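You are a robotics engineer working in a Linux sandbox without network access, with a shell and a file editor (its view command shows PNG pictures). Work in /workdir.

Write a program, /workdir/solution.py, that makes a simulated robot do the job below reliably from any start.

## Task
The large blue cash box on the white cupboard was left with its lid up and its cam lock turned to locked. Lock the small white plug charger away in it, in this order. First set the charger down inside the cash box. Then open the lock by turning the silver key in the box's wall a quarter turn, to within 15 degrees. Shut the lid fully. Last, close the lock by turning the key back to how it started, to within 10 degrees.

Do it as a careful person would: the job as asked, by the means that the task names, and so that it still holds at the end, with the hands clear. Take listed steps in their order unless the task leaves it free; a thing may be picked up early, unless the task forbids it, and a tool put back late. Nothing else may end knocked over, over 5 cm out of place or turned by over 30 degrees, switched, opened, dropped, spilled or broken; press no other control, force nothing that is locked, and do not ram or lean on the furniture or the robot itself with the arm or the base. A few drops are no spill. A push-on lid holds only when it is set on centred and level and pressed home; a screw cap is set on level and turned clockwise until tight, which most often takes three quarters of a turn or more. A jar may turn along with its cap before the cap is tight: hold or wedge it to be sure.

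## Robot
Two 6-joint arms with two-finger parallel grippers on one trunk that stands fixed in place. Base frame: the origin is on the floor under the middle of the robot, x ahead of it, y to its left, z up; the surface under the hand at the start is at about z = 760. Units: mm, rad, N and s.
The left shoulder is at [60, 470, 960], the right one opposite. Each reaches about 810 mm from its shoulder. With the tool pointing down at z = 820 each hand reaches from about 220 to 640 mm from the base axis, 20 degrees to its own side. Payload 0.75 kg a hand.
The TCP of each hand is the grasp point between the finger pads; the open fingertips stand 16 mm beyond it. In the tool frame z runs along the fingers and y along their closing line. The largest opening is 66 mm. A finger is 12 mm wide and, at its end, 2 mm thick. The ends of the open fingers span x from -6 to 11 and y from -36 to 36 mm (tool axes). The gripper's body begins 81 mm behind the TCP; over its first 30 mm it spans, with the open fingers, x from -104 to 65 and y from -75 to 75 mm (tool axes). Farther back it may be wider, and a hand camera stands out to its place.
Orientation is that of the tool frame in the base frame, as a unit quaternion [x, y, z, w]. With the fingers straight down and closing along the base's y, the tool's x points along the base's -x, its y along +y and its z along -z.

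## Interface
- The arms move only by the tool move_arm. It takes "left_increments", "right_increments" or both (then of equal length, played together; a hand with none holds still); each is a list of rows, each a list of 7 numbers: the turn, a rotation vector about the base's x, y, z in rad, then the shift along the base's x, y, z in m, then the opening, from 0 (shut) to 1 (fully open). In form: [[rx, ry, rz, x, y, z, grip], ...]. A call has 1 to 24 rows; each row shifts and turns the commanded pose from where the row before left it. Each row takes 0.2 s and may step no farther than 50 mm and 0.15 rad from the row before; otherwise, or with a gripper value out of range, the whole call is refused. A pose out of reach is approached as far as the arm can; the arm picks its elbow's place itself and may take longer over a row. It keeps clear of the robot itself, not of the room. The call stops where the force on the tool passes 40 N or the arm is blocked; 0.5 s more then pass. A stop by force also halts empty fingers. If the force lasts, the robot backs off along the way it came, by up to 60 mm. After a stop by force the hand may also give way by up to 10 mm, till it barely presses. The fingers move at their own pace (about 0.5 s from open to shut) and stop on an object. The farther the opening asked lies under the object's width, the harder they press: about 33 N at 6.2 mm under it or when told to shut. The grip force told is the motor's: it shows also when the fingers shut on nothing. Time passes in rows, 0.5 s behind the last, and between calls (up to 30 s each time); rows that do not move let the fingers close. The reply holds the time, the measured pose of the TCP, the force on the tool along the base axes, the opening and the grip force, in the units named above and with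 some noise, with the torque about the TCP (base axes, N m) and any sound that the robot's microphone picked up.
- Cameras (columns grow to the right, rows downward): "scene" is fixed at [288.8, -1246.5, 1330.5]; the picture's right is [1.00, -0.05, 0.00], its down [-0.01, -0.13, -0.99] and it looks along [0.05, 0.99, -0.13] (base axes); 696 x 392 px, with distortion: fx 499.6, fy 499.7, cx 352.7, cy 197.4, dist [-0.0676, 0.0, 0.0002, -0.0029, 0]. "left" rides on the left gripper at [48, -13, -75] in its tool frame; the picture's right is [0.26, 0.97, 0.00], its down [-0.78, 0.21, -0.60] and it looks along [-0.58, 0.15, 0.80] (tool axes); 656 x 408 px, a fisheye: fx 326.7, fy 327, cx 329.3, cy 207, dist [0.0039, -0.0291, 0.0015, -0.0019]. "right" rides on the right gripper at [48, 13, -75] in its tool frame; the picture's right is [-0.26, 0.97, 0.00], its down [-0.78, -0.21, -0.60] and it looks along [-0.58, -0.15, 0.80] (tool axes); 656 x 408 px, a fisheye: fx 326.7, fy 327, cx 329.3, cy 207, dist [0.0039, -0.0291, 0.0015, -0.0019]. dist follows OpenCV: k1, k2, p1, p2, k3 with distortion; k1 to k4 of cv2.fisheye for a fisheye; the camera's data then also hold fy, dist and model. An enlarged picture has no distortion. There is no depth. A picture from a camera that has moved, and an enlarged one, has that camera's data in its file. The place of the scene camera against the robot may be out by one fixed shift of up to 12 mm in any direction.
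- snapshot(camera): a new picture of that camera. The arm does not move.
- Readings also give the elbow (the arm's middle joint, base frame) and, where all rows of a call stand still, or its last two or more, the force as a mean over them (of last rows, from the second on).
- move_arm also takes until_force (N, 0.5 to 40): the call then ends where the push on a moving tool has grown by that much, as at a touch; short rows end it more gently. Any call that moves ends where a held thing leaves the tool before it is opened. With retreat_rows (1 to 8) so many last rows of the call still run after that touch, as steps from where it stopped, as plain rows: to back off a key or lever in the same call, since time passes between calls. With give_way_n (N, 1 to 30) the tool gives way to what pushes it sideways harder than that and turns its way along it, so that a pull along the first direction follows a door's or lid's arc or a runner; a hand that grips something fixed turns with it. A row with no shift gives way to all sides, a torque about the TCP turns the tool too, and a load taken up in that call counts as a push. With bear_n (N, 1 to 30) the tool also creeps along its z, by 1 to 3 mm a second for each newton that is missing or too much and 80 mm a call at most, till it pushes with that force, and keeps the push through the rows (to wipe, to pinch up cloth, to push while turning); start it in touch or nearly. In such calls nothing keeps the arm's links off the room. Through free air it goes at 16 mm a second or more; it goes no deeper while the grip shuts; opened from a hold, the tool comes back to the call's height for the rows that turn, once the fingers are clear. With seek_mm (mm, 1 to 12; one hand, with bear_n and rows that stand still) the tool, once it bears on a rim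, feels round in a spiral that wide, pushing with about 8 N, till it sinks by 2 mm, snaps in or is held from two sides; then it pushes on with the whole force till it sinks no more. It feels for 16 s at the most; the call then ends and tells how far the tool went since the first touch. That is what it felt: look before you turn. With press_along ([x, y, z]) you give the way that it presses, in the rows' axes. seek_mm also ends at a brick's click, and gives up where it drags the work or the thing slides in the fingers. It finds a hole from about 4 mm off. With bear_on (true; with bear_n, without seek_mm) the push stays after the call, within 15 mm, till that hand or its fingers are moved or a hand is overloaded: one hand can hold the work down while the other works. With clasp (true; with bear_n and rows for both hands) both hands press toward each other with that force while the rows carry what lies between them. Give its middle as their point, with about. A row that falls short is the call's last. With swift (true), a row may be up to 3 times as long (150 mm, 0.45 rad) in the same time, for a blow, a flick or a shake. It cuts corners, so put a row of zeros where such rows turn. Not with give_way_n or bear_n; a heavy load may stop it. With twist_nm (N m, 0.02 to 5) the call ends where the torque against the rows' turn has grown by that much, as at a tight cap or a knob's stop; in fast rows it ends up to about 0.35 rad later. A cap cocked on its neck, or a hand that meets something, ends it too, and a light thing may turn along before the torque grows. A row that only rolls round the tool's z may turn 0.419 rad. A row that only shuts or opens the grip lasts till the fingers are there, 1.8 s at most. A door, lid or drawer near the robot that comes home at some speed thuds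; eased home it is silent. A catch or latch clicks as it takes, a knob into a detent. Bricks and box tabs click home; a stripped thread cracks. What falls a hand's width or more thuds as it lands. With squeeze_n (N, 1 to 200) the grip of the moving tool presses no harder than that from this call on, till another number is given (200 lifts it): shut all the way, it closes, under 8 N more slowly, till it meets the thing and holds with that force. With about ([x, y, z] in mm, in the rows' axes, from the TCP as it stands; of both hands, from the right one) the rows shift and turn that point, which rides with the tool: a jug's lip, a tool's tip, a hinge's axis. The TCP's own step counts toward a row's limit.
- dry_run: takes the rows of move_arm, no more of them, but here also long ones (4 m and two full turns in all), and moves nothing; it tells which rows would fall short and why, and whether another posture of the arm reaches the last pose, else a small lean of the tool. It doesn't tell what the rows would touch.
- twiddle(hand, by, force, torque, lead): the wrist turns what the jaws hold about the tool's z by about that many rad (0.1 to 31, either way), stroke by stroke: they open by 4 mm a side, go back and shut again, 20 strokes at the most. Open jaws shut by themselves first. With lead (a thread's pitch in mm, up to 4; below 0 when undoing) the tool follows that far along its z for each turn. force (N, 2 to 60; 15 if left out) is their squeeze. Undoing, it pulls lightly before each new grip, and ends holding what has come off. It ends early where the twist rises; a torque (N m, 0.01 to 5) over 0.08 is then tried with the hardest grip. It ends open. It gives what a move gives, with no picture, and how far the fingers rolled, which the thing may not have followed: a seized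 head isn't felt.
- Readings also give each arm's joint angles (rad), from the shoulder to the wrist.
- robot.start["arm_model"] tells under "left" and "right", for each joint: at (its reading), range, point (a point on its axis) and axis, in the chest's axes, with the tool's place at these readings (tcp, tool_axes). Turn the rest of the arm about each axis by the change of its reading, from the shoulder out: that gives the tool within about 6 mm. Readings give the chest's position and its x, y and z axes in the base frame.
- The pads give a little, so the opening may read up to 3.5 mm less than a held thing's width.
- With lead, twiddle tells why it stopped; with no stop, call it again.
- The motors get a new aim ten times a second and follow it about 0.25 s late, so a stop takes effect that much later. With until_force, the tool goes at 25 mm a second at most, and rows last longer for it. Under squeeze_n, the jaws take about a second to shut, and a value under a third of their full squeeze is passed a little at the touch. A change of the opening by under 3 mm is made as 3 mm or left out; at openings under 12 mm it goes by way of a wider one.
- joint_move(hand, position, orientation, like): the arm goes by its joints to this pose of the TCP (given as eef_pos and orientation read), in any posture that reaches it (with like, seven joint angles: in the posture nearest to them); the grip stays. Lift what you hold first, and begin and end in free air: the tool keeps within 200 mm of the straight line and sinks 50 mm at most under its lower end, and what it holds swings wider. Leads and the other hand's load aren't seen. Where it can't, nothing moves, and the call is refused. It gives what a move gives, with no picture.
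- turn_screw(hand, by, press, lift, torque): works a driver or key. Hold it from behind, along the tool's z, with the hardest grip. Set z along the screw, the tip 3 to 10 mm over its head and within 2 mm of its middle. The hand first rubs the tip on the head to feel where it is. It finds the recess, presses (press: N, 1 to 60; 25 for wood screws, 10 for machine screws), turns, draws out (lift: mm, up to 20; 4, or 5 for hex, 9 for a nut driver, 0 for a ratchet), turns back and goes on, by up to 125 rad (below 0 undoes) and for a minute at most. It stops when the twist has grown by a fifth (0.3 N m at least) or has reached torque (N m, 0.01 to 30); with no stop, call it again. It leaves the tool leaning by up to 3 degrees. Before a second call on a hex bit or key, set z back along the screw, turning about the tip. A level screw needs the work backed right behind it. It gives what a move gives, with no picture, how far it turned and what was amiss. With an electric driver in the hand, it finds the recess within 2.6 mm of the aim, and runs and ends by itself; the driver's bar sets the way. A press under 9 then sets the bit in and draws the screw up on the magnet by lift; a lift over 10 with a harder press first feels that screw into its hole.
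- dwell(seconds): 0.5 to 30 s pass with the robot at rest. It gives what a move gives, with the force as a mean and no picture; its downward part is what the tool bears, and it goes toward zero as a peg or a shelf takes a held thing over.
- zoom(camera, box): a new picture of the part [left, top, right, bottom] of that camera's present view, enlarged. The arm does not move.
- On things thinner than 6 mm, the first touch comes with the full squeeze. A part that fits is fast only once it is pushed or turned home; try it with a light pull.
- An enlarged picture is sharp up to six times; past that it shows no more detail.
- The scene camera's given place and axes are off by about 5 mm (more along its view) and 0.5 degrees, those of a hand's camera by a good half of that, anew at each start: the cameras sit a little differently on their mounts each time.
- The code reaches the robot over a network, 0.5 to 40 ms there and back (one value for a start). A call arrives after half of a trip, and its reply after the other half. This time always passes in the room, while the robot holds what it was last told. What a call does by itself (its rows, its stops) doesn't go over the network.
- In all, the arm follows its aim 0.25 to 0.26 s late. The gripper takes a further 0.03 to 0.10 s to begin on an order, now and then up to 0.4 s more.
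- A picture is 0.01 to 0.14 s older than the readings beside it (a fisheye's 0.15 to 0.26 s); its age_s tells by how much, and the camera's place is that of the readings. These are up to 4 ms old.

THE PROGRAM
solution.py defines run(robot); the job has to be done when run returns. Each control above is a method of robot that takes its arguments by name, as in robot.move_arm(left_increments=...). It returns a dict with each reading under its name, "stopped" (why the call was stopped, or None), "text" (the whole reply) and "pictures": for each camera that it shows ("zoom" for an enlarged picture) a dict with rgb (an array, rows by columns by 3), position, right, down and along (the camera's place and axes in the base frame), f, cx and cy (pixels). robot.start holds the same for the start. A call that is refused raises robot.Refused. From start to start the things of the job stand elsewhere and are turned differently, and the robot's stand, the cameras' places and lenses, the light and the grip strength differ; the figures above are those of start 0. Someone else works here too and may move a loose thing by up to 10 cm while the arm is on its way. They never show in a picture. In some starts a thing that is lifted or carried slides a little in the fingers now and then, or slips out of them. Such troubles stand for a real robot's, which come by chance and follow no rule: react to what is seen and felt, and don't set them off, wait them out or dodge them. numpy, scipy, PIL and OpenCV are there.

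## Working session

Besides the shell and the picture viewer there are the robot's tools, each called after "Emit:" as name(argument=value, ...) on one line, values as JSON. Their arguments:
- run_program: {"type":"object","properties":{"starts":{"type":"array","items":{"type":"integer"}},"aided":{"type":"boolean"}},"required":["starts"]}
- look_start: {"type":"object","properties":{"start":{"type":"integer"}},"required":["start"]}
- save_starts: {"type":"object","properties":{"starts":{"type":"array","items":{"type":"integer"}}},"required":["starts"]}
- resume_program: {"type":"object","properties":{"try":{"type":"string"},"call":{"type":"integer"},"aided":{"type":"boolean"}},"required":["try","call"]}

Start 0 reads:
clock: 0.0
left_eef_pos: [300.4, 470.4, 1158.5]
left_orientation: [0.0, 1.0, 0.0, -0.003]
left_ft_force: [-0.3, 0.3, -0.7]
left_ft_torque: [-0.01, 0.06, 0.01]
left_finger_gap: 66.0
left_finger_force: 0.0
left_joint angles: [-0.002, -0.337, 0.0, 1.583, 0.0, 1.901, -0.003]
left_elbow: [17.0, 470.2, 1263.1]
right_eef_pos: [300.4, -470.0, 1158.6]
right_orientation: [0.002, 1.0, 0.002, -0.003]
right_ft_force: [0.2, -0.2, 0.6]
right_ft_torque: [-0.01, -0.04, 0.0]
right_finger_gap: 66.0
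right_finger_force: 0.1
right_joint angles: [-0.002, -0.337, 0.0, 1.583, 0.003, 1.901, 0.002]
right_elbow: [17.0, -470.0, 1262.9]
chest position: [0.1, -0.1, 960.0]
chest axes: [[1.0, 0.0, 0.0], [0.0, 1.0, 0.0], [0.0, 0.0, 1.0]]
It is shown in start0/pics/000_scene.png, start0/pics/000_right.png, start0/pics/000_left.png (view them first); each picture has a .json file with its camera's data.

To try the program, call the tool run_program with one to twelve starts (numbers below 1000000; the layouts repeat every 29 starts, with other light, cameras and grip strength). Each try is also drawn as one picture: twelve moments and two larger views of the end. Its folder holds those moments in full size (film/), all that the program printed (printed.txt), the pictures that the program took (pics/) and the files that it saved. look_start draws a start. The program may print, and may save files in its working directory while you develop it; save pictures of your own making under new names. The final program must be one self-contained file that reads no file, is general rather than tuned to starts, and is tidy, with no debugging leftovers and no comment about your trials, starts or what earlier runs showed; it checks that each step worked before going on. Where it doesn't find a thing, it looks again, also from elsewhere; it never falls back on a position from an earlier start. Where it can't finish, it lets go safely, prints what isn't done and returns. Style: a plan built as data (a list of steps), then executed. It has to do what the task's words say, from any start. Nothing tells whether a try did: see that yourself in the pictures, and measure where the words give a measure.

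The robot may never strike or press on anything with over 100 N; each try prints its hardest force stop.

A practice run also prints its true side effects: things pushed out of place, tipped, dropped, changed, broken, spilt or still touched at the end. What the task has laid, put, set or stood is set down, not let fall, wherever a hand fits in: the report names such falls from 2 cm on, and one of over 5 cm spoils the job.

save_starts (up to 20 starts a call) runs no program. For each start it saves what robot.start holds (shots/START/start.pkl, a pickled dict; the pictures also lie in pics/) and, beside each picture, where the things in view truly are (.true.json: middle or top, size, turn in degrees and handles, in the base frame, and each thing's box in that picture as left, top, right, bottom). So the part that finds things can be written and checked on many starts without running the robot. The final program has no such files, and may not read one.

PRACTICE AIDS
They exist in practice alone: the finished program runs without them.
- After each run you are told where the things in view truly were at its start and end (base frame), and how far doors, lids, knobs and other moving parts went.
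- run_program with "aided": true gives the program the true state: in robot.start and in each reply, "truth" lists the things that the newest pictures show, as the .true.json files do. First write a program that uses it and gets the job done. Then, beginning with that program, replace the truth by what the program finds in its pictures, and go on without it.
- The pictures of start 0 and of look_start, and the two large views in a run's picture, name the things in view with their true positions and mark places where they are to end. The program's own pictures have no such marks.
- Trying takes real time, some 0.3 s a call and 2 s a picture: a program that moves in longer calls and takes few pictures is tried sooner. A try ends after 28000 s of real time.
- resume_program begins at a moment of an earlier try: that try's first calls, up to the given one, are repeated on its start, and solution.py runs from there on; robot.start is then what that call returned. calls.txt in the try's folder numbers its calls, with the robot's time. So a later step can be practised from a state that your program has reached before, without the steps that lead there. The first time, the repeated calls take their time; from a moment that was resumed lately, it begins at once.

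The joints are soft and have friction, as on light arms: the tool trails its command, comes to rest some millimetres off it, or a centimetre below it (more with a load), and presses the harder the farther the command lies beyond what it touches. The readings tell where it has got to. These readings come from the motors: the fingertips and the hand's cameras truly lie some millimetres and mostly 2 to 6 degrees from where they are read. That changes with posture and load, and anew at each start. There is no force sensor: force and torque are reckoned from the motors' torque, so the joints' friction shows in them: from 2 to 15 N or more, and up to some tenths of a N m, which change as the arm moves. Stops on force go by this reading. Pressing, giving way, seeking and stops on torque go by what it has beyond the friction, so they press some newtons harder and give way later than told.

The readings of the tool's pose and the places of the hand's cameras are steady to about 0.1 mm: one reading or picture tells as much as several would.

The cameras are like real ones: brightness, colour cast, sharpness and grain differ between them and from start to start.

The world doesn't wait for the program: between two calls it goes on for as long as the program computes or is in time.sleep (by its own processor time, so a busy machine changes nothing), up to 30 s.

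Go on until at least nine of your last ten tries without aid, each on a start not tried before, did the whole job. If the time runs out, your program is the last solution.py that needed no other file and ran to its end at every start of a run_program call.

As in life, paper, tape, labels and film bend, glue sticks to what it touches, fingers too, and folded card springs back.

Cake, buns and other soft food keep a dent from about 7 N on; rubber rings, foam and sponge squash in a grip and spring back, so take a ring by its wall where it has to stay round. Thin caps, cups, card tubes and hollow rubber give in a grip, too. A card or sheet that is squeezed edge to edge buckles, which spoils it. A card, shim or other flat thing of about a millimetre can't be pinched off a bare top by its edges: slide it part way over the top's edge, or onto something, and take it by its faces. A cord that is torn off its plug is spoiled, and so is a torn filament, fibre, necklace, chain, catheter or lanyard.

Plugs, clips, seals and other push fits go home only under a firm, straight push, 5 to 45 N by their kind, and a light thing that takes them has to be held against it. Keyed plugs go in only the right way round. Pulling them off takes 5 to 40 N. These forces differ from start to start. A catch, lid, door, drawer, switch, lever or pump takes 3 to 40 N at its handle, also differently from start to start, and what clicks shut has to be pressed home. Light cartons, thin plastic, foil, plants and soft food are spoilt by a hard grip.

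```bash
cd /workdir; ls -laR . | head -50; cat start0/pics/*.json; nproc; python3 -V
```

```text
.:
total 16
drwxr-xr-x  4 agent agent 4096 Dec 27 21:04 .
drwxr-xr-x 22 root  root  4096 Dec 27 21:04 ..
drwxr-xr-x  2 agent agent 4096 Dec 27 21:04 pics
drwxr-xr-x  3 agent agent 4096 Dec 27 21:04 start0

./pics:
total 8
drwxr-xr-x 2 agent agent 4096 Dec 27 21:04 .
drwxr-xr-x 4 agent agent 4096 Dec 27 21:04 ..

./start0:
total 12
drwxr-xr-x 3 agent agent 4096 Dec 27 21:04 .
drwxr-xr-x 4 agent agent 4096 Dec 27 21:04 ..
drwxr-xr-x 2 agent agent 4096 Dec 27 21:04 pics

./start0/pics:
total 1080
drwxr-xr-x 2 agent agent   4096 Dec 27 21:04 .
drwxr-xr-x 3 agent agent   4096 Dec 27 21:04 ..
-rw-r--r-- 1 agent agent    273 Jan  1  1970 000_left.json
-rw-r--r-- 1 agent agent 376733 Jan  1  1970 000_left.png
-rw-r--r-- 1 agent agent    274 Jan  1  1970 000_right.json
-rw-r--r-- 1 agent agent 304457 Jan  1  1970 000_right.png
-rw-r--r-- 1 agent agent    272 Jan  1  1970 000_scene.json
-rw-r--r-- 1 agent agent 400483 Jan  1  1970 000_scene.png
{"position": [253.4, 458.2, 1233.4], "right": [-0.2563, 0.9666, 0.0014], "down": [0.7788, 0.2056, 0.5925], "along": [0.5724, 0.1529, -0.8055], "f": 326.7, "cx": 329.3, "cy": 207.0, "fy": 327.0, "dist": [0.0039, -0.0291, 0.0015, -0.0019], "model": "fisheye", "age_s": 0.236}{"position": [251.3, -457.3, 1233.8], "right": [0.2591, 0.9659, 0.0021], "down": [0.7776, -0.2099, 0.5926], "along": [0.5728, -0.152, -0.8055], "f": 326.7, "cx": 329.3, "cy": 207.0, "fy": 327.0, "dist": [0.0039, -0.0291, 0.0015, -0.0019], "model": "fisheye", "age_s": 0.237}{"position": [288.8, -1246.5, 1330.5], "right": [0.9989, -0.0473, 0.0], "down": [-0.0063, -0.134, -0.991], "along": [0.0469, 0.9899, -0.1342], "f": 499.6, "cx": 352.7, "cy": 197.4, "fy": 499.7, "dist": [-0.0676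, 0.0, 0.0002, -0.0029, 0], "model": "radial", "age_s": 0.051}2
Python 3.13.15
```

View /workdir/start0/pics/000_scene.png

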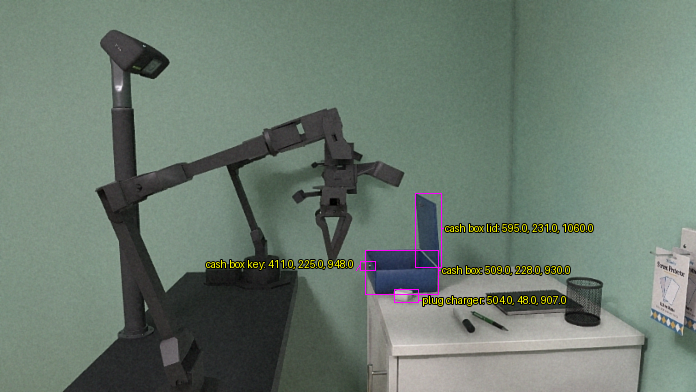

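View /workdir/start0/pics/000_right.png

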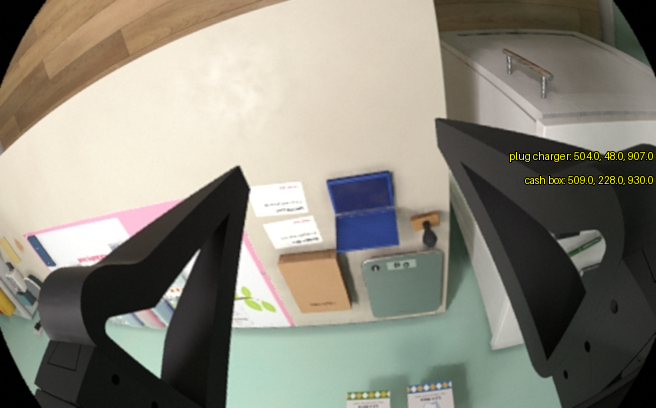

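View /workdir/start0/pics/000_left.png

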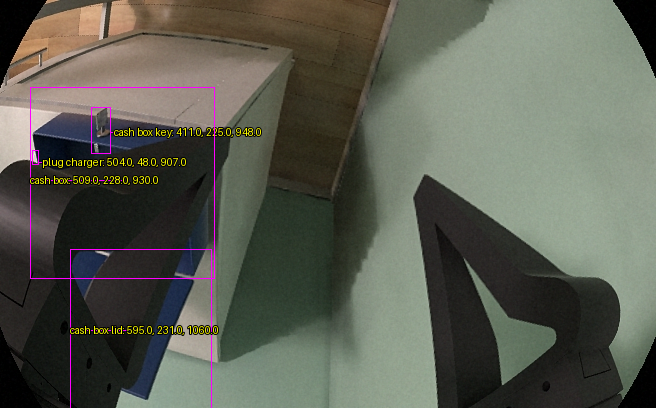

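Emit:
save_starts(starts=[0,1,2,3,4,5,6,7,8,9,10,11,12,13,14,15,16,17,18,19])

```text
shots/0: start.pkl, pics/000_scene.true.json, pics/000_right.true.json, pics/000_left.true.json
shots/1: start.pkl, pics/000_scene.true.json, pics/000_right.true.json, pics/000_left.true.json
shots/2: start.pkl, pics/000_scene.true.json, pics/000_right.true.json, pics/000_left.true.json
shots/3: start.pkl, pics/000_scene.true.json, pics/000_right.true.json, pics/000_left.true.json
shots/4: start.pkl, pics/000_scene.true.json, pics/000_right.true.json, pics/000_left.true.json
shots/5: start.pkl, pics/000_scene.true.json, pics/000_right.true.json, pics/000_left.true.json
shots/6: start.pkl, pics/000_scene.true.json, pics/000_right.true.json, pics/000_left.true.json
shots/7: start.pkl, pics/000_scene.true.json, pics/000_right.true.json, pics/000_left.true.json
shots/8: start.pkl, pics/000_scene.true.json, pics/000_right.true.json, pics/000_left.true.json
shots/9: start.pkl, pics/000_scene.true.json, pics/000_right.true.json, pics/000_left.true.json
shots/10: start.pkl, pics/000_scene.true.json, pics/000_right.true.json, pics/000_left.true.json
shots/11: start.pkl, pics/000_scene.true.json, pics/000_right.true.json, pics/000_left.true.json
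shots/12: start.pkl, pics/000_scene.true.json, pics/000_right.true.json, pics/000_left.true.json
shots/13: start.pkl, pics/000_scene.true.json, pics/000_right.true.json, pics/000_left.true.json
shots/14: start.pkl, pics/000_scene.true.json, pics/000_right.true.json, pics/000_left.true.json
shots/15: start.pkl, pics/000_scene.true.json, pics/000_right.true.json, pics/000_left.true.json
shots/16: start.pkl, pics/000_scene.true.json, pics/000_right.true.json, pics/000_left.true.json
shots/17: start.pkl, pics/000_scene.true.json, pics/000_right.true.json, pics/000_left.true.json
shots/18: start.pkl, pics/000_scene.true.json, pics/000_right.true.json, pics/000_left.true.json
shots/19: start.pkl, pics/000_scene.true.json, pics/000_right.true.json, pics/000_left.true.json
```

Emit:
save_starts(starts=[20,21,22,23,24,25,26,27,28])

```text
shots/20: start.pkl, pics/000_scene.true.json, pics/000_right.true.json, pics/000_left.true.json
shots/21: start.pkl, pics/000_scene.true.json, pics/000_right.true.json, pics/000_left.true.json
shots/22: start.pkl, pics/000_scene.true.json, pics/000_right.true.json, pics/000_left.true.json
shots/23: start.pkl, pics/000_scene.true.json, pics/000_right.true.json, pics/000_left.true.json
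shots/24: start.pkl, pics/000_scene.true.json, pics/000_right.true.json, pics/000_left.true.json
shots/25: start.pkl, pics/000_scene.true.json, pics/000_right.true.json, pics/000_left.true.json
shots/26: start.pkl, pics/000_scene.true.json, pics/000_right.true.json, pics/000_left.true.json
shots/27: start.pkl, pics/000_scene.true.json, pics/000_right.true.json, pics/000_left.true.json
shots/28: start.pkl, pics/000_scene.true.json, pics/000_right.true.json, pics/000_left.true.json
```

```bash
cd /workdir; ls shots/0 shots/0/pics; cat shots/0/pics/000_scene.true.json; echo; cat shots/0/pics/000_left.true.json; echo; python3 -c "
import pickle,pprint
d=pickle.load(open('shots/0/start.pkl','rb'))
for k,v in d.items():
    if k=='pictures':
        for c,p in v.items(): print(c,{a:(b.shape if a=='rgb' else b) for a,b in p.items()})
    else:
        print(k); pprint.pprint(v,width=160)
"; pip list 2>/dev/null
```

```text
shots/0:
pics
start.pkl

shots/0/pics:
000_left.json
000_left.png
000_left.true.json
000_right.json
000_right.png
000_right.true.json
000_scene.json
000_scene.png
000_scene.true.json
{"time_s": 0.0, "things": [{"name": "plug charger", "centre": [504.0, 48.0, 907.0], "size": [62.0, 36.0, 24.0], "yaw": -38.0, "tilt": 0, "foot_top_z": [895.0, 919.0], "box": [394, 289, 418, 302]}, {"name": "cash box key", "centre": [411.0, 225.0, 948.0], "handles": [[399.0, 225.0, 945.0]], "moves": "turns", "axis": [1.0, 0.03, 0.0], "pivot": [420.0, 225.0, 945.0], "now": 0.0, "shut_open": [0.0, 90.0], "box": [360, 261, 375, 270]}, {"name": "cash box lid", "centre": [595.0, 231.0, 1060.0], "handles": [[589.0, 170.0, 1150.0]], "moves": "turns", "axis": [-0.03, 1.0, 0.0], "pivot": [601.0, 231.0, 967.0], "now": 85.0, "shut_open": [0.0, 105.0], "box": [415, 193, 441, 267]}, {"name":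 "cash box", "centre": [509.0, 228.0, 930.0], "size": [250.0, 183.0, 70.0], "yaw": -88.0, "tilt": 0, "foot_top_z": [895.0, 965.0], "box": [365, 250, 438, 294]}]}
{"time_s": 0.0, "things": [{"name": "plug charger", "centre": [504.0, 48.0, 907.0], "size": [62.0, 36.0, 24.0], "yaw": -38.0, "tilt": 0, "foot_top_z": [895.0, 919.0], "box": [32, 150, 38, 164]}, {"name": "cash box key", "centre": [411.0, 225.0, 948.0], "handles": [[399.0, 225.0, 945.0]], "moves": "turns", "axis": [1.0, 0.03, 0.0], "pivot": [420.0, 225.0, 945.0], "now": 0.0, "shut_open": [0.0, 90.0], "box": [91, 107, 110, 153]}, {"name": "cash box lid", "centre": [595.0, 231.0, 1060.0], "handles": [[589.0, 170.0, 1150.0]], "moves": "turns", "axis": [-0.03, 1.0, 0.0], "pivot": [601.0, 231.0, 967.0], "now": 85.0, "shut_open": [0.0, 105.0], "box": [70, 249, 211, 414]}, {"name": "cash box", "centre": [509.0, 228.0, 930.0], "size": [250.0, 183.0, 70.0], "yaw": -88.0, "tilt": 0, "foot_top_z": [895.0, 965.0], "box": [30, 87, 214, 278]}]}
stopped
None
text
('clock: 0.0\n'
 'left_eef_pos: [300.4, 470.4, 1158.5]\n'
 'left_orientation: [0.0, 1.0, 0.0, -0.003]\n'
 'left_ft_force: [-0.3, 0.3, -0.7]\n'
 'left_ft_torque: [-0.01, 0.06, 0.01]\n'
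 'left_finger_gap: 66.0\n'
 'left_finger_force: 0.0\n'
 'left_joint angles: [-0.002, -0.337, 0.0, 1.583, 0.0, 1.901, -0.003]\n'
 'left_elbow: [17.0, 470.2, 1263.1]\n'
 'right_eef_pos: [300.4, -470.0, 1158.6]\n'
 'right_orientation: [0.002, 1.0, 0.002, -0.003]\n'
 'right_ft_force: [0.2, -0.2, 0.6]\n'
 'right_ft_torque: [-0.01, -0.04, 0.0]\n'
 'right_finger_gap: 66.0\n'
 'right_finger_force: 0.1\n'
 'right_joint angles: [-0.002, -0.337, 0.0, 1.583, 0.003, 1.901, 0.002]\n'
 'right_elbow: [17.0, -470.0, 1262.9]\n'
 'chest position: [0.1, -0.1, 960.0]\n'
 'chest axes: [[1.0, 0.0, 0.0], [0.0, 1.0, 0.0], [0.0, 0.0, 1.0]]')
clock
0.0
left_eef_pos
[300.4, 470.4, 1158.5]
left_orientation
[0.0, 1.0, 0.0, -0.003]
left_ft_force
[-0.3, 0.3, -0.7]
left_ft_torque
[-0.01, 0.06, 0.01]
left_finger_gap
66.0
left_finger_force
0.0
left_joint angles
[-0.002, -0.337, 0.0, 1.583, 0.0, 1.901, -0.003]
left_elbow
[17.0, 470.2, 1263.1]
right_eef_pos
[300.4, -470.0, 1158.6]
right_orientation
[0.002, 1.0, 0.002, -0.003]
right_ft_force
[0.2, -0.2, 0.6]
right_ft_torque
[-0.01, -0.04, 0.0]
right_finger_gap
66.0
right_finger_force
0.1
right_joint angles
[-0.002, -0.337, 0.0, 1.583, 0.003, 1.901, 0.002]
right_elbow
[17.0, -470.0, 1262.9]
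chest position
[0.1, -0.1, 960.0]
chest axes
[[1.0, 0.0, 0.0], [0.0, 1.0, 0.0], [0.0, 0.0, 1.0]]
scene {'position': array([  288.8, -1246.5,  1330.5]), 'right': array([ 0.9989, -0.0473,  0.    ]), 'down': array([-0.0063, -0.134 , -0.991 ]), 'along': array([ 0.0469,  0.9899, -0.1342]), 'f': 499.6, 'cx': 352.7, 'cy': 197.4, 'fy': 499.7, 'dist': array([-0.0676,  0.    ,  0.0002, -0.0029,  0.    ]), 'model': 'radial', 'age_s': 0.051, 'rgb': (392, 696, 3)}
right {'position': array([ 251.3, -457.3, 1233.8]), 'right': array([0.2591, 0.9659, 0.0021]), 'down': array([ 0.7776, -0.2099,  0.5926]), 'along': array([ 0.5728, -0.152 , -0.8055]), 'f': 326.7, 'cx': 329.3, 'cy': 207.0, 'fy': 327.0, 'dist': array([ 0.0039, -0.0291,  0.0015, -0.0019]), 'model': 'fisheye', 'age_s': 0.237, 'rgb': (408, 656, 3)}
left {'position': array([ 253.4,  458.2, 1233.4]), 'right': array([-0.2563,  0.9666,  0.0014]), 'down': array([0.7788, 0.2056, 0.5925]), 'along': array([ 0.5724,  0.1529, -0.8055]), 'f': 326.7, 'cx': 329.3, 'cy': 207.0, 'fy': 327.0, 'dist': array([ 0.0039, -0.0291,  0.0015, -0.0019]), 'model': 'fisheye', 'age_s': 0.236, 'rgb': (408, 656, 3)}
arm_model
{'left': {'at': [-0.00209, -0.33615, 0.0, 1.58354, 0.00035, 1.90101, -0.00314],
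          'axis': [[0.0, 0.0, -1.0],
                   [-0.002, 1.0, 0.0],
                   [0.0, 0.0, 0.0],
                   [-0.002, 1.0, 0.0],
                   [-0.9481, -0.0019, -0.3178],
                   [-0.0019, 1.0, -0.0003],
                   [0.0067, 0.0003, 1.0]],
          'point': [[60.0, 470.0, -48.0],
                    [60.0, 470.0, 0.0],
                    [60.0, 470.0, 0.0],
                    [17.3, 469.9, 302.9],
                    [206.9, 470.3, 366.4],
                    [301.7, 470.5, 398.2],
                    [301.0, 470.5, 293.5]],
          'range': [[-3.05433, 3.05433], [-1.81514, 1.22173], [0.0, 0.0], [0.03491, 3.10669], [-3.05433, 3.05433], [-1.8326, 2.19911], [-3.05433, 3.05433]],
          'slides': [False, False, False, False, False, False, False],
          'tcp': [300.4, 470.4, 198.5],
          'tool_axes': [[-1.0, 0.0004, 0.0059], [0.0004, 1.0, -0.0003], [-0.0059, -0.0003, -1.0]]},
 'right': {'at': [-0.00227, -0.33702, 0.0, 1.58354, 0.00314, 1.90084, 0.00209],
           'axis': [[0.0, 0.0, 1.0],
                    [0.0023, 1.0, 0.0],
                    [0.0, 0.0, 0.0],
                    [0.0023, 1.0, 0.0],
                    [0.9479, -0.0022, 0.3187],
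                    [0.0013, 1.0, 0.003],
                    [-0.0058, 0.003, -1.0]],
           'point': [[60.0, -470.0, -48.1],
                     [60.0, -470.0, 0.0],
                     [60.0, -470.0, 0.0],
                     [17.0, -469.9, 302.8],
                     [206.6, -470.3, 366.5],
                     [301.4, -470.6, 398.4],
                     [300.8, -470.2, 293.7]],
           'range': [[-3.05433, 3.05433], [-1.81514, 1.22173], [0.0, 0.0], [0.03491, 3.10669], [-3.05433, 3.05433], [-1.8326, 2.19911], [-3.05433, 3.05433]],
           'slides': [False, False, False, False, False, False, False],
           'tcp': [300.3, -470.0, 198.7],
           'tool_axes': [[-1.0, 0.0042, 0.005], [0.0043, 1.0, 0.003], [-0.005, 0.003, -1.0]]}}
```

```bash
cd /workdir; mkdir -p dev; cat > dev/overview.py <<'E'
import json,pickle,numpy as np,cv2
for s in range(29):
    T={}
    for c in ['left','right','scene']:
        for t in json.load(open(f'shots/{s}/pics/000_{c}.true.json'))['things']: T[t['name']]=t
    d=pickle.load(open(f'shots/{s}/start.pkl','rb'))
    b=T.get('cash box',{});k=T.get('cash box key',{});l=T.get('cash box lid',{});c=T.get('plug charger',{})
    print(s,'box',b.get('centre'),b.get('size'),b.get('yaw'),'| key',k.get('pivot'),k.get('handles'),k.get('centre'),k.get('axis'),k.get('now'),k.get('shut_open'))
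    print('    lid',l.get('pivot'),l.get('handles'),l.get('now'),l.get('shut_open'),'| ch',c.get('centre'),c.get('size'),c.get('yaw'), [n for n in T if 'cash' not in n and 'plug' not in n])
    print('    L',d['left_eef_pos'],'R',d['right_eef_pos'],d['chest position'],'cam',d['pictures']['scene']['position'],d['pictures']['scene']['along'],d['pictures']['scene']['f'],d['pictures']['scene']['rgb'].shape,d['pictures']['left']['rgb'].shape,d['pictures']['left']['f'])
for g in range(0,29,6):
    ims=[]
    for s in range(g,min(g+6,29)):
        d=pickle.load(open(f'shots/{s}/start.pkl','rb'))
        im=cv2.resize(d['pictures']['scene']['rgb'][...,::-1],(696,392)).copy()
        cv2.putText(im,str(s),(10,30),0,1,(0,0,255),2); ims.append(im)
    while len(ims)<6: ims.append(np.zeros_like(ims[0]))
    cv2.imwrite(f'dev/ov{g//6}.png',np.vstack([np.hstack(ims[i:i+2]) for i in (0,2,4)]))
E
python3 dev/overview.py
```

```text
0 box [509.0, 228.0, 930.0] [250.0, 183.0, 70.0] -88.0 | key [420.0, 225.0, 945.0] [[399.0, 225.0, 945.0]] [411.0, 225.0, 948.0] [1.0, 0.03, 0.0] 0.0 [0.0, 90.0]
    lid [601.0, 231.0, 967.0] [[589.0, 170.0, 1150.0]] 85.0 [0.0, 105.0] | ch [504.0, 48.0, 907.0] [62.0, 36.0, 24.0] -38.0 []
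    L [300.4, 470.4, 1158.5] R [300.4, -470.0, 1158.6] [0.1, -0.1, 960.0] cam [  288.8 -1246.5  1330.5] [ 0.0469  0.9899 -0.1342] 499.6 (392, 696, 3) (408, 656, 3) 326.7
1 box [549.0, 228.0, 930.0] [250.0, 183.0, 70.0] -75.0 | key [463.0, 205.0, 945.0] [[443.0, 199.0, 945.0]] [454.0, 202.0, 948.0] [0.97, 0.26, 0.0] -0.0 [0.0, 90.0]
    lid [638.0, 252.0, 967.0] [[640.0, 190.0, 1150.0]] 85.0 [0.0, 105.0] | ch [479.0, 23.0, 907.0] [62.0, 36.0, 24.0] -74.0 []
    L [300.3, 469.7, 1158.0] R [300.4, -469.5, 1158.5] [-0.2, -0.2, 960.0] cam [ 457.  -869.2 1439.9] [-0.0176  0.9577 -0.2872] 499.6 (392, 696, 3) (408, 656, 3) 326.7
2 box [523.0, 258.0, 930.0] [250.0, 183.0, 70.0] -15.0 | key [500.0, 172.0, 945.0] [[495.0, 152.0, 945.0]] [498.0, 163.0, 948.0] [0.25, 0.97, 0.0] 0.0 [0.0, 90.0]
    lid [546.0, 347.0, 967.0] [[600.0, 318.0, 1150.0]] 85.0 [0.0, 105.0] | ch [446.0, -79.0, 907.0] [62.0, 36.0, 24.0] -64.0 []
    L [300.5, 470.6, 1157.8] R [300.5, -469.6, 1158.2] [-0.1, -0.1, 960.1] cam [ 818.4 -823.6 1374.8] [-0.5169  0.8192 -0.2483] 499.6 (392, 696, 3) (408, 656, 3) 326.7
3 box None [236.0, 150.0] -89.0 | key [464.0, 147.0, 945.0] [[443.0, 146.0, 945.0]] [455.0, 147.0, 948.0] [1.0, 0.02, 0.0] 0.0 [0.0, 90.0]
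    lid [645.0, 151.0, 967.0] [[632.0, 91.0, 1150.0]] 85.0 [0.0, 105.0] | ch [508.0, -140.0, 907.0] [62.0, 36.0, 24.0] -64.0 []
    L [300.4, 470.1, 1158.2] R [300.4, -470.6, 1158.2] [0.0, -0.0, 960.0] cam [-284.9  489.  1518.9] [ 0.7124 -0.5771 -0.3994] 495.9 (392, 696, 3) (408, 656, 3) 326.7
4 box None None None | key [470.0, 180.0, 945.0] [[449.0, 180.0, 945.0]] [461.0, 180.0, 948.0] [1.0, 0.0, 0.0] 0.0 [0.0, 90.0]
    lid [651.0, 180.0, 967.0] [[637.0, 120.0, 1150.0]] 85.0 [0.0, 105.0] | ch [460.0, -6.0, 907.0] [62.0, 36.0, 24.0] 158.0 []
    L [300.3, 469.6, 1158.0] R [300.2, -469.7, 1158.3] [0.1, -0.1, 960.0] cam [ -181.7 -1088.5  1430.1] [ 0.4877  0.8474 -0.2099] 499.6 (392, 696, 3) (408, 656, 3) 326.7
5 box [484.0, 172.0, 930.0] [250.0, 183.0, 70.0] -100.0 | key [396.0, 187.0, 945.0] [[376.0, 191.0, 945.0]] [387.0, 189.0, 948.0] [0.99, -0.17, 0.0] 0.0 [0.0, 90.0]
    lid [575.0, 157.0, 967.0] [[550.0, 100.0, 1150.0]] 85.0 [0.0, 105.0] | ch [432.0, -105.0, 907.0] [62.0, 36.0, 24.0] 169.0 []
    L [300.8, 470.1, 1158.5] R [300.7, -470.1, 1158.4] [0.0, 0.3, 960.0] cam [ 799.1 -745.5 1388.8] [-0.5837  0.7598 -0.2862] 474.4 (392, 696, 3) (408, 656, 3) 326.7
6 box [495.0, 266.0, 930.0] [250.0, 183.0, 70.0] -19.0 | key [466.0, 182.0, 945.0] [[459.0, 162.0, 945.0]] [463.0, 173.0, 948.0] [0.33, 0.94, 0.0] -0.0 [0.0, 90.0]
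    lid [525.0, 353.0, 967.0] [[577.0, 320.0, 1150.0]] 85.0 [0.0, 105.0] | ch [461.0, 33.0, 907.0] [62.0, 36.0, 24.0] -61.0 []
    L [300.5, 470.2, 1157.6] R [300.3, -470.1, 1158.5] [-0.0, -0.2, 960.0] cam [ 812.4 -745.2 1519. ] [-0.5295  0.7622 -0.3724] 499.6 (392, 696, 3) (408, 656, 3) 326.7
7 box [547.0, 273.0, 930.0] [250.0, 183.0, 70.0] -30.0 | key [503.0, 196.0, 945.0] [[493.0, 178.0, 945.0]] [498.0, 188.0, 948.0] [0.5, 0.87, 0.0] 0.0 [0.0, 90.0]
    lid [594.0, 353.0, 967.0] [[638.0, 311.0, 1150.0]] 85.0 [0.0, 105.0] | ch [505.0, -40.0, 907.0] [62.0, 36.0, 24.0] -114.0 []
    L [299.9, 470.3, 1158.0] R [300.7, -470.0, 1158.4] [-0.1, -0.0, 959.9] cam [  742.  -1156.9  1639.8] [-0.2785  0.8884 -0.365 ] 499.6 (392, 696, 3) (408, 656, 3) 326.7
8 box None None None | key [598.0, 148.0, 945.0] [[592.0, 128.0, 945.0]] [596.0, 140.0, 948.0] [0.31, 0.95, 0.0] -0.0 [0.0, 90.0]
    lid [654.0, 321.0, 967.0] [[707.0, 289.0, 1150.0]] 85.0 [0.0, 105.0] | ch [555.0, -168.0, 907.0] [62.0, 36.0, 24.0] -62.0 []
    L [300.1, 469.8, 1158.4] R [300.5, -470.4, 1158.0] [0.1, 0.1, 960.0] cam [ 901.2 -832.9 1447.3] [-0.5109  0.7906 -0.3375] 475.0 (392, 696, 3) (408, 656, 3) 326.7
9 box None None None | key [574.0, 287.0, 945.0] [[566.0, 306.0, 945.0]] [571.0, 295.0, 948.0] [0.4, -0.92, 0.0] 0.0 [0.0, 90.0]
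    lid [646.0, 120.0, 967.0] [[585.0, 110.0, 1150.0]] 85.0 [0.0, 105.0] | ch [511.0, -166.0, 907.0] [62.0, 36.0, 24.0] 12.0 []
    L [300.6, 470.1, 1158.4] R [300.3, -470.0, 1157.9] [-0.1, 0.0, 960.0] cam [ 847.5  -44.6 2039.5] [-0.3567  0.0182 -0.934 ] 499.6 (392, 696, 3) (408, 656, 3) 326.7
10 box [513.0, 204.0, 930.0] [250.0, 183.0, 70.0] -167.0 | key [492.0, 291.0, 945.0] [[487.0, 311.0, 945.0]] [490.0, 299.0, 948.0] [0.23, -0.97, 0.0] 0.0 [0.0, 90.0]
    lid [534.0, 114.0, 967.0] [[472.0, 114.0, 1150.0]] 85.0 [0.0, 105.0] | ch [496.0, -147.0, 907.0] [62.0, 36.0, 24.0] -82.0 []
    L [300.8, 470.5, 1158.0] R [300.2, -470.1, 1158.3] [-0.0, -0.0, 960.1] cam [-382.9  392.9 1347.4] [ 0.876  -0.417  -0.2424] 474.9 (392, 696, 3) (408, 656, 3) 326.7
11 box [524.0, 180.0, 930.0] [250.0, 183.0, 70.0] -91.0 | key [435.0, 182.0, 945.0] [[414.0, 182.0, 945.0]] [426.0, 182.0, 948.0] [1.0, -0.02, 0.0] -0.0 [0.0, 90.0]
    lid [616.0, 178.0, 967.0] [[601.0, 118.0, 1150.0]] 85.0 [0.0, 105.0] | ch [513.0, -110.0, 907.0] [62.0, 36.0, 24.0] 67.0 []
    L [300.7, 469.7, 1157.9] R [300.6, -469.9, 1158.3] [-0.0, 0.1, 960.0] cam [ 479.  -833.7 1494.7] [-0.0956  0.9154 -0.391 ] 474.8 (392, 696, 3) (408, 656, 3) 326.7
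12 box [559.0, 258.0, 930.0] [250.0, 183.0, 70.0] -116.0 | key [479.0, 296.0, 945.0] [[460.0, 305.0, 945.0]] [471.0, 300.0, 948.0] [0.9, -0.43, 0.0] 0.0 [0.0, 90.0]
    lid [642.0, 218.0, 967.0] [[603.0, 170.0, 1150.0]] 85.0 [0.0, 105.0] | ch [480.0, -72.0, 907.0] [62.0, 36.0, 24.0] -42.0 []
    L [300.6, 469.7, 1158.4] R [300.6, -469.9, 1158.2] [0.0, 0.0, 960.0] cam [-336.   492.8 1298.8] [ 0.8071 -0.5592 -0.1896] 481.9 (392, 696, 3) (408, 656, 3) 326.7
13 box [544.0, 216.0, 930.0] [250.0, 183.0, 70.0] -169.0 | key [527.0, 303.0, 945.0] [[524.0, 324.0, 945.0]] [526.0, 312.0, 948.0] [0.18, -0.98, 0.0] 0.0 [0.0, 90.0]
    lid [561.0, 126.0, 967.0] [[499.0, 128.0, 1150.0]] 85.0 [0.0, 105.0] | ch [553.0, -134.0, 907.0] [62.0, 36.0, 24.0] -179.0 []
    L [300.6, 470.5, 1158.0] R [300.5, -470.6, 1158.3] [0.1, -0.0, 960.1] cam [-231.6  499.8 1519.3] [ 0.7346 -0.534  -0.4185] 499.6 (392, 696, 3) (408, 656, 3) 326.7
14 box [518.0, 252.0, 930.0] [250.0, 183.0, 70.0] -68.0 | key [436.0, 219.0, 945.0] [[416.0, 211.0, 945.0]] [427.0, 216.0, 948.0] [0.93, 0.38, 0.0] 0.0 [0.0, 90.0]
    lid [603.0, 287.0, 967.0] [[613.0, 226.0, 1150.0]] 85.0 [0.0, 105.0] | ch [482.0, 54.0, 907.0] [62.0, 36.0, 24.0] -83.0 []
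    L [300.5, 469.3, 1158.0] R [300.4, -470.3, 1158.7] [0.2, -0.1, 960.1] cam [ 681.  -845.6 1317.7] [-0.3945  0.9019 -0.1759] 499.6 (392, 696, 3) (408, 656, 3) 326.7
15 box [543.0, 234.0, 930.0] [250.0, 183.0, 70.0] -82.0 | key [455.0, 222.0, 945.0] [[434.0, 219.0, 945.0]] [446.0, 221.0, 948.0] [0.99, 0.13, 0.0] -0.0 [0.0, 90.0]
    lid [634.0, 246.0, 967.0] [[628.0, 185.0, 1150.0]] 85.0 [0.0, 105.0] | ch [506.0, -42.0, 907.0] [62.0, 36.0, 24.0] 135.0 []
    L [300.0, 470.2, 1158.2] R [300.5, -470.0, 1158.2] [-0.1, -0.0, 959.8] cam [ 537.6 -856.8 1435. ] [-0.1919  0.9316 -0.3086] 499.6 (392, 696, 3) (408, 656, 3) 326.7
16 box [542.0, 220.0, 930.0] [250.0, 183.0, 70.0] -92.0 | key [453.0, 224.0, 945.0] [[432.0, 225.0, 945.0]] [444.0, 224.0, 948.0] [1.0, -0.04, 0.0] -0.0 [0.0, 90.0]
    lid [634.0, 216.0, 967.0] [[617.0, 157.0, 1150.0]] 85.0 [0.0, 105.0] | ch [492.0, -81.0, 907.0] [62.0, 36.0, 24.0] -150.0 []
    L [300.3, 469.7, 1158.4] R [300.2, -470.0, 1158.2] [0.0, -0.1, 960.0] cam [-293.7  495.  1503. ] [ 0.7238 -0.5647 -0.3964] 480.7 (392, 696, 3) (408, 656, 3) 326.7
17 box None None None | key [470.0, 180.0, 945.0] [[449.0, 180.0, 945.0]] [461.0, 180.0, 948.0] [1.0, 0.0, 0.0] 0.0 [0.0, 90.0]
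    lid [651.0, 180.0, 967.0] [[637.0, 120.0, 1150.0]] 85.0 [0.0, 105.0] | ch [488.0, -132.0, 907.0] [62.0, 36.0, 24.0] 96.0 []
    L [300.5, 470.2, 1158.4] R [300.5, -469.8, 1158.3] [0.0, -0.1, 959.9] cam [  849.4 -1478.3  1776. ] [-0.2773  0.8792 -0.3873] 499.6 (392, 696, 3) (408, 656, 3) 326.7
18 box [547.0, 232.0, 930.0] [250.0, 183.0, 70.0] -56.0 | key [473.0, 183.0, 945.0] [[456.0, 172.0, 945.0]] [465.0, 178.0, 948.0] [0.83, 0.55, 0.0] 0.0 [0.0, 90.0]
    lid [624.0, 283.0, 967.0] [[645.0, 226.0, 1150.0]] 85.0 [0.0, 105.0] | ch [539.0, 8.0, 907.0] [62.0, 36.0, 24.0] -73.0 []
    L [300.8, 470.3, 1158.1] R [300.8, -470.3, 1158.3] [-0.0, 0.2, 960.1] cam [  814.3 -1184.2  1401.3] [-0.3489  0.9168 -0.1941] 499.6 (392, 696, 3) (408, 656, 3) 326.7
19 box [509.0, 232.0, 930.0] [250.0, 183.0, 70.0] -99.0 | key [421.0, 246.0, 945.0] [[400.0, 250.0, 945.0]] [412.0, 248.0, 948.0] [0.99, -0.16, 0.0] -0.0 [0.0, 90.0]
    lid [600.0, 218.0, 967.0] [[576.0, 161.0, 1150.0]] 85.0 [0.0, 105.0] | ch [518.0, -124.0, 907.0] [62.0, 36.0, 24.0] -36.0 []
    L [300.6, 470.3, 1158.1] R [300.3, -470.0, 1158.4] [-0.0, 0.0, 960.0] cam [ 784.1 -793.  1307.4] [-0.5382  0.8155 -0.2129] 454.9 (392, 696, 3) (408, 656, 3) 326.7
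20 box None [236.0, 150.0] -96.0 | key [493.0, 221.0, 945.0] [[472.0, 223.0, 945.0]] [483.0, 222.0, 948.0] [0.99, -0.11, 0.0] -0.0 [0.0, 90.0]
    lid [672.0, 201.0, 967.0] [[652.0, 143.0, 1150.0]] 85.0 [0.0, 105.0] | ch [516.0, -37.0, 907.0] [62.0, 36.0, 24.0] 122.0 []
    L [300.2, 469.9, 1158.2] R [300.4, -470.0, 1158.3] [-0.2, 0.2, 959.9] cam [-287.4  495.5 1452.7] [ 0.74   -0.58   -0.3405] 487.9 (392, 696, 3) (408, 656, 3) 326.7
21 box [546.0, 221.0, 930.0] [250.0, 183.0, 70.0] -80.0 | key [458.0, 206.0, 945.0] [[438.0, 202.0, 945.0]] [449.0, 204.0, 948.0] [0.99, 0.17, 0.0] 0.0 [0.0, 90.0]
    lid [637.0, 236.0, 967.0] [[633.0, 175.0, 1150.0]] 85.0 [0.0, 105.0] | ch [492.0, -69.0, 907.0] [62.0, 36.0, 24.0] -20.0 []
    L [300.8, 470.4, 1159.1] R [300.7, -470.3, 1158.9] [0.0, 0.0, 960.0] cam [  815.4 -1168.1  1391.9] [-0.3611  0.9114 -0.1976] 499.6 (392, 696, 3) (408, 656, 3) 326.7
22 box [477.0, 276.0, 930.0] [250.0, 183.0, 70.0] -107.0 | key [392.0, 302.0, 945.0] [[372.0, 308.0, 945.0]] [383.0, 305.0, 948.0] [0.96, -0.29, 0.0] 0.0 [0.0, 90.0]
    lid [565.0, 249.0, 967.0] [[534.0, 196.0, 1150.0]] 85.0 [0.0, 105.0] | ch [495.0, 14.0, 907.0] [62.0, 36.0, 24.0] 34.0 []
    L [300.2, 469.9, 1158.1] R [300.3, -469.8, 1158.3] [0.1, -0.1, 960.0] cam [-770.1  344.7 1636. ] [ 0.8776 -0.2869 -0.3841] 499.6 (392, 696, 3) (408, 656, 3) 326.7
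23 box [533.0, 197.0, 930.0] [250.0, 183.0, 70.0] -124.0 | key [459.0, 246.0, 945.0] [[442.0, 258.0, 945.0]] [452.0, 252.0, 948.0] [0.83, -0.56, 0.0] 0.0 [0.0, 90.0]
    lid [609.0, 145.0, 967.0] [[564.0, 103.0, 1150.0]] 85.0 [0.0, 105.0] | ch [526.0, -168.0, 907.0] [62.0, 36.0, 24.0] -156.0 []
    L [300.3, 469.7, 1158.0] R [300.7, -470.4, 1158.2] [-0.1, 0.1, 960.1] cam [ 460.5 -871.1 1454.9] [-0.0343  0.9336 -0.3566] 467.3 (392, 696, 3) (408, 656, 3) 326.7
24 box [509.0, 180.0, 930.0] [250.0, 183.0, 70.0] -90.0 | key [420.0, 180.0, 945.0] [[399.0, 180.0, 945.0]] [411.0, 180.0, 948.0] [1.0, 0.0, 0.0] 0.0 [0.0, 90.0]
    lid [601.0, 180.0, 967.0] [[587.0, 120.0, 1150.0]] 85.0 [0.0, 105.0] | ch [434.0, -13.0, 907.0] [62.0, 36.0, 24.0] -104.0 []
    L [300.7, 469.6, 1158.5] R [300.9, -469.3, 1158.4] [0.1, -0.1, 959.9] cam [-435.7  401.3 1357.8] [ 0.8499 -0.4729 -0.2325] 499.6 (392, 696, 3) (408, 656, 3) 326.7
25 box [499.0, 231.0, 930.0] [250.0, 183.0, 70.0] -26.0 | key [461.0, 151.0, 945.0] [[451.0, 132.0, 945.0]] [457.0, 143.0, 948.0] [0.44, 0.9, 0.0] 0.0 [0.0, 90.0]
    lid [540.0, 314.0, 967.0] [[588.0, 275.0, 1150.0]] 85.0 [0.0, 105.0] | ch [418.0, -146.0, 907.0] [62.0, 36.0, 24.0] 138.0 []
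    L [300.0, 470.5, 1158.3] R [300.7, -469.9, 1157.9] [0.1, 0.0, 960.2] cam [-342.7  407.7 1470.2] [ 0.7951 -0.4611 -0.3939] 445.3 (392, 696, 3) (408, 656, 3) 326.7
26 box [509.0, 180.0, 930.0] [250.0, 183.0, 70.0] -90.0 | key [420.0, 180.0, 945.0] [[399.0, 180.0, 945.0]] [411.0, 180.0, 948.0] [1.0, 0.0, 0.0] 0.0 [0.0, 90.0]
    lid [601.0, 180.0, 967.0] [[587.0, 120.0, 1150.0]] 85.0 [0.0, 105.0] | ch [409.0, -102.0, 907.0] [62.0, 36.0, 24.0] 118.0 []
    L [300.6, 470.2, 1158.3] R [301.2, -470.2, 1158.5] [-0.1, 0.0, 960.0] cam [  769.8 -1071.7  1649.1] [-0.342   0.8458 -0.4095] 499.6 (392, 696, 3) (408, 656, 3) 326.7
27 box [537.0, 188.0, 930.0] [250.0, 183.0, 70.0] -94.0 | key [448.0, 194.0, 945.0] [[427.0, 195.0, 945.0]] [439.0, 194.0, 948.0] [1.0, -0.06, 0.0] -0.0 [0.0, 90.0]
    lid [629.0, 182.0, 967.0] [[611.0, 123.0, 1150.0]] 85.0 [0.0, 105.0] | ch [551.0, -56.0, 907.0] [62.0, 36.0, 24.0] 138.0 []
    L [300.3, 469.8, 1158.6] R [300.2, -470.0, 1158.8] [-0.0, -0.2, 960.0] cam [-302.8  505.8 1484.1] [ 0.7199 -0.5873 -0.3698] 491.9 (392, 696, 3) (408, 656, 3) 326.7
28 box None [236.0, 150.0] -36.0 | key [549.0, 156.0, 945.0] [[537.0, 139.0, 945.0]] [544.0, 149.0, 948.0] [0.59, 0.81, 0.0] -0.0 [0.0, 90.0]
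    lid [655.0, 303.0, 967.0] [[696.0, 256.0, 1150.0]] 85.0 [0.0, 105.0] | ch [557.0, -99.0, 907.0] [62.0, 36.0, 24.0] -131.0 []
    L [300.8, 470.3, 1157.7] R [300.3, -470.4, 1158.5] [0.0, -0.0, 960.1] cam [ 852.4 -792.9 1532.8] [-0.479   0.7741 -0.414 ] 487.8 (392, 696, 3) (408, 656, 3) 326.7
```

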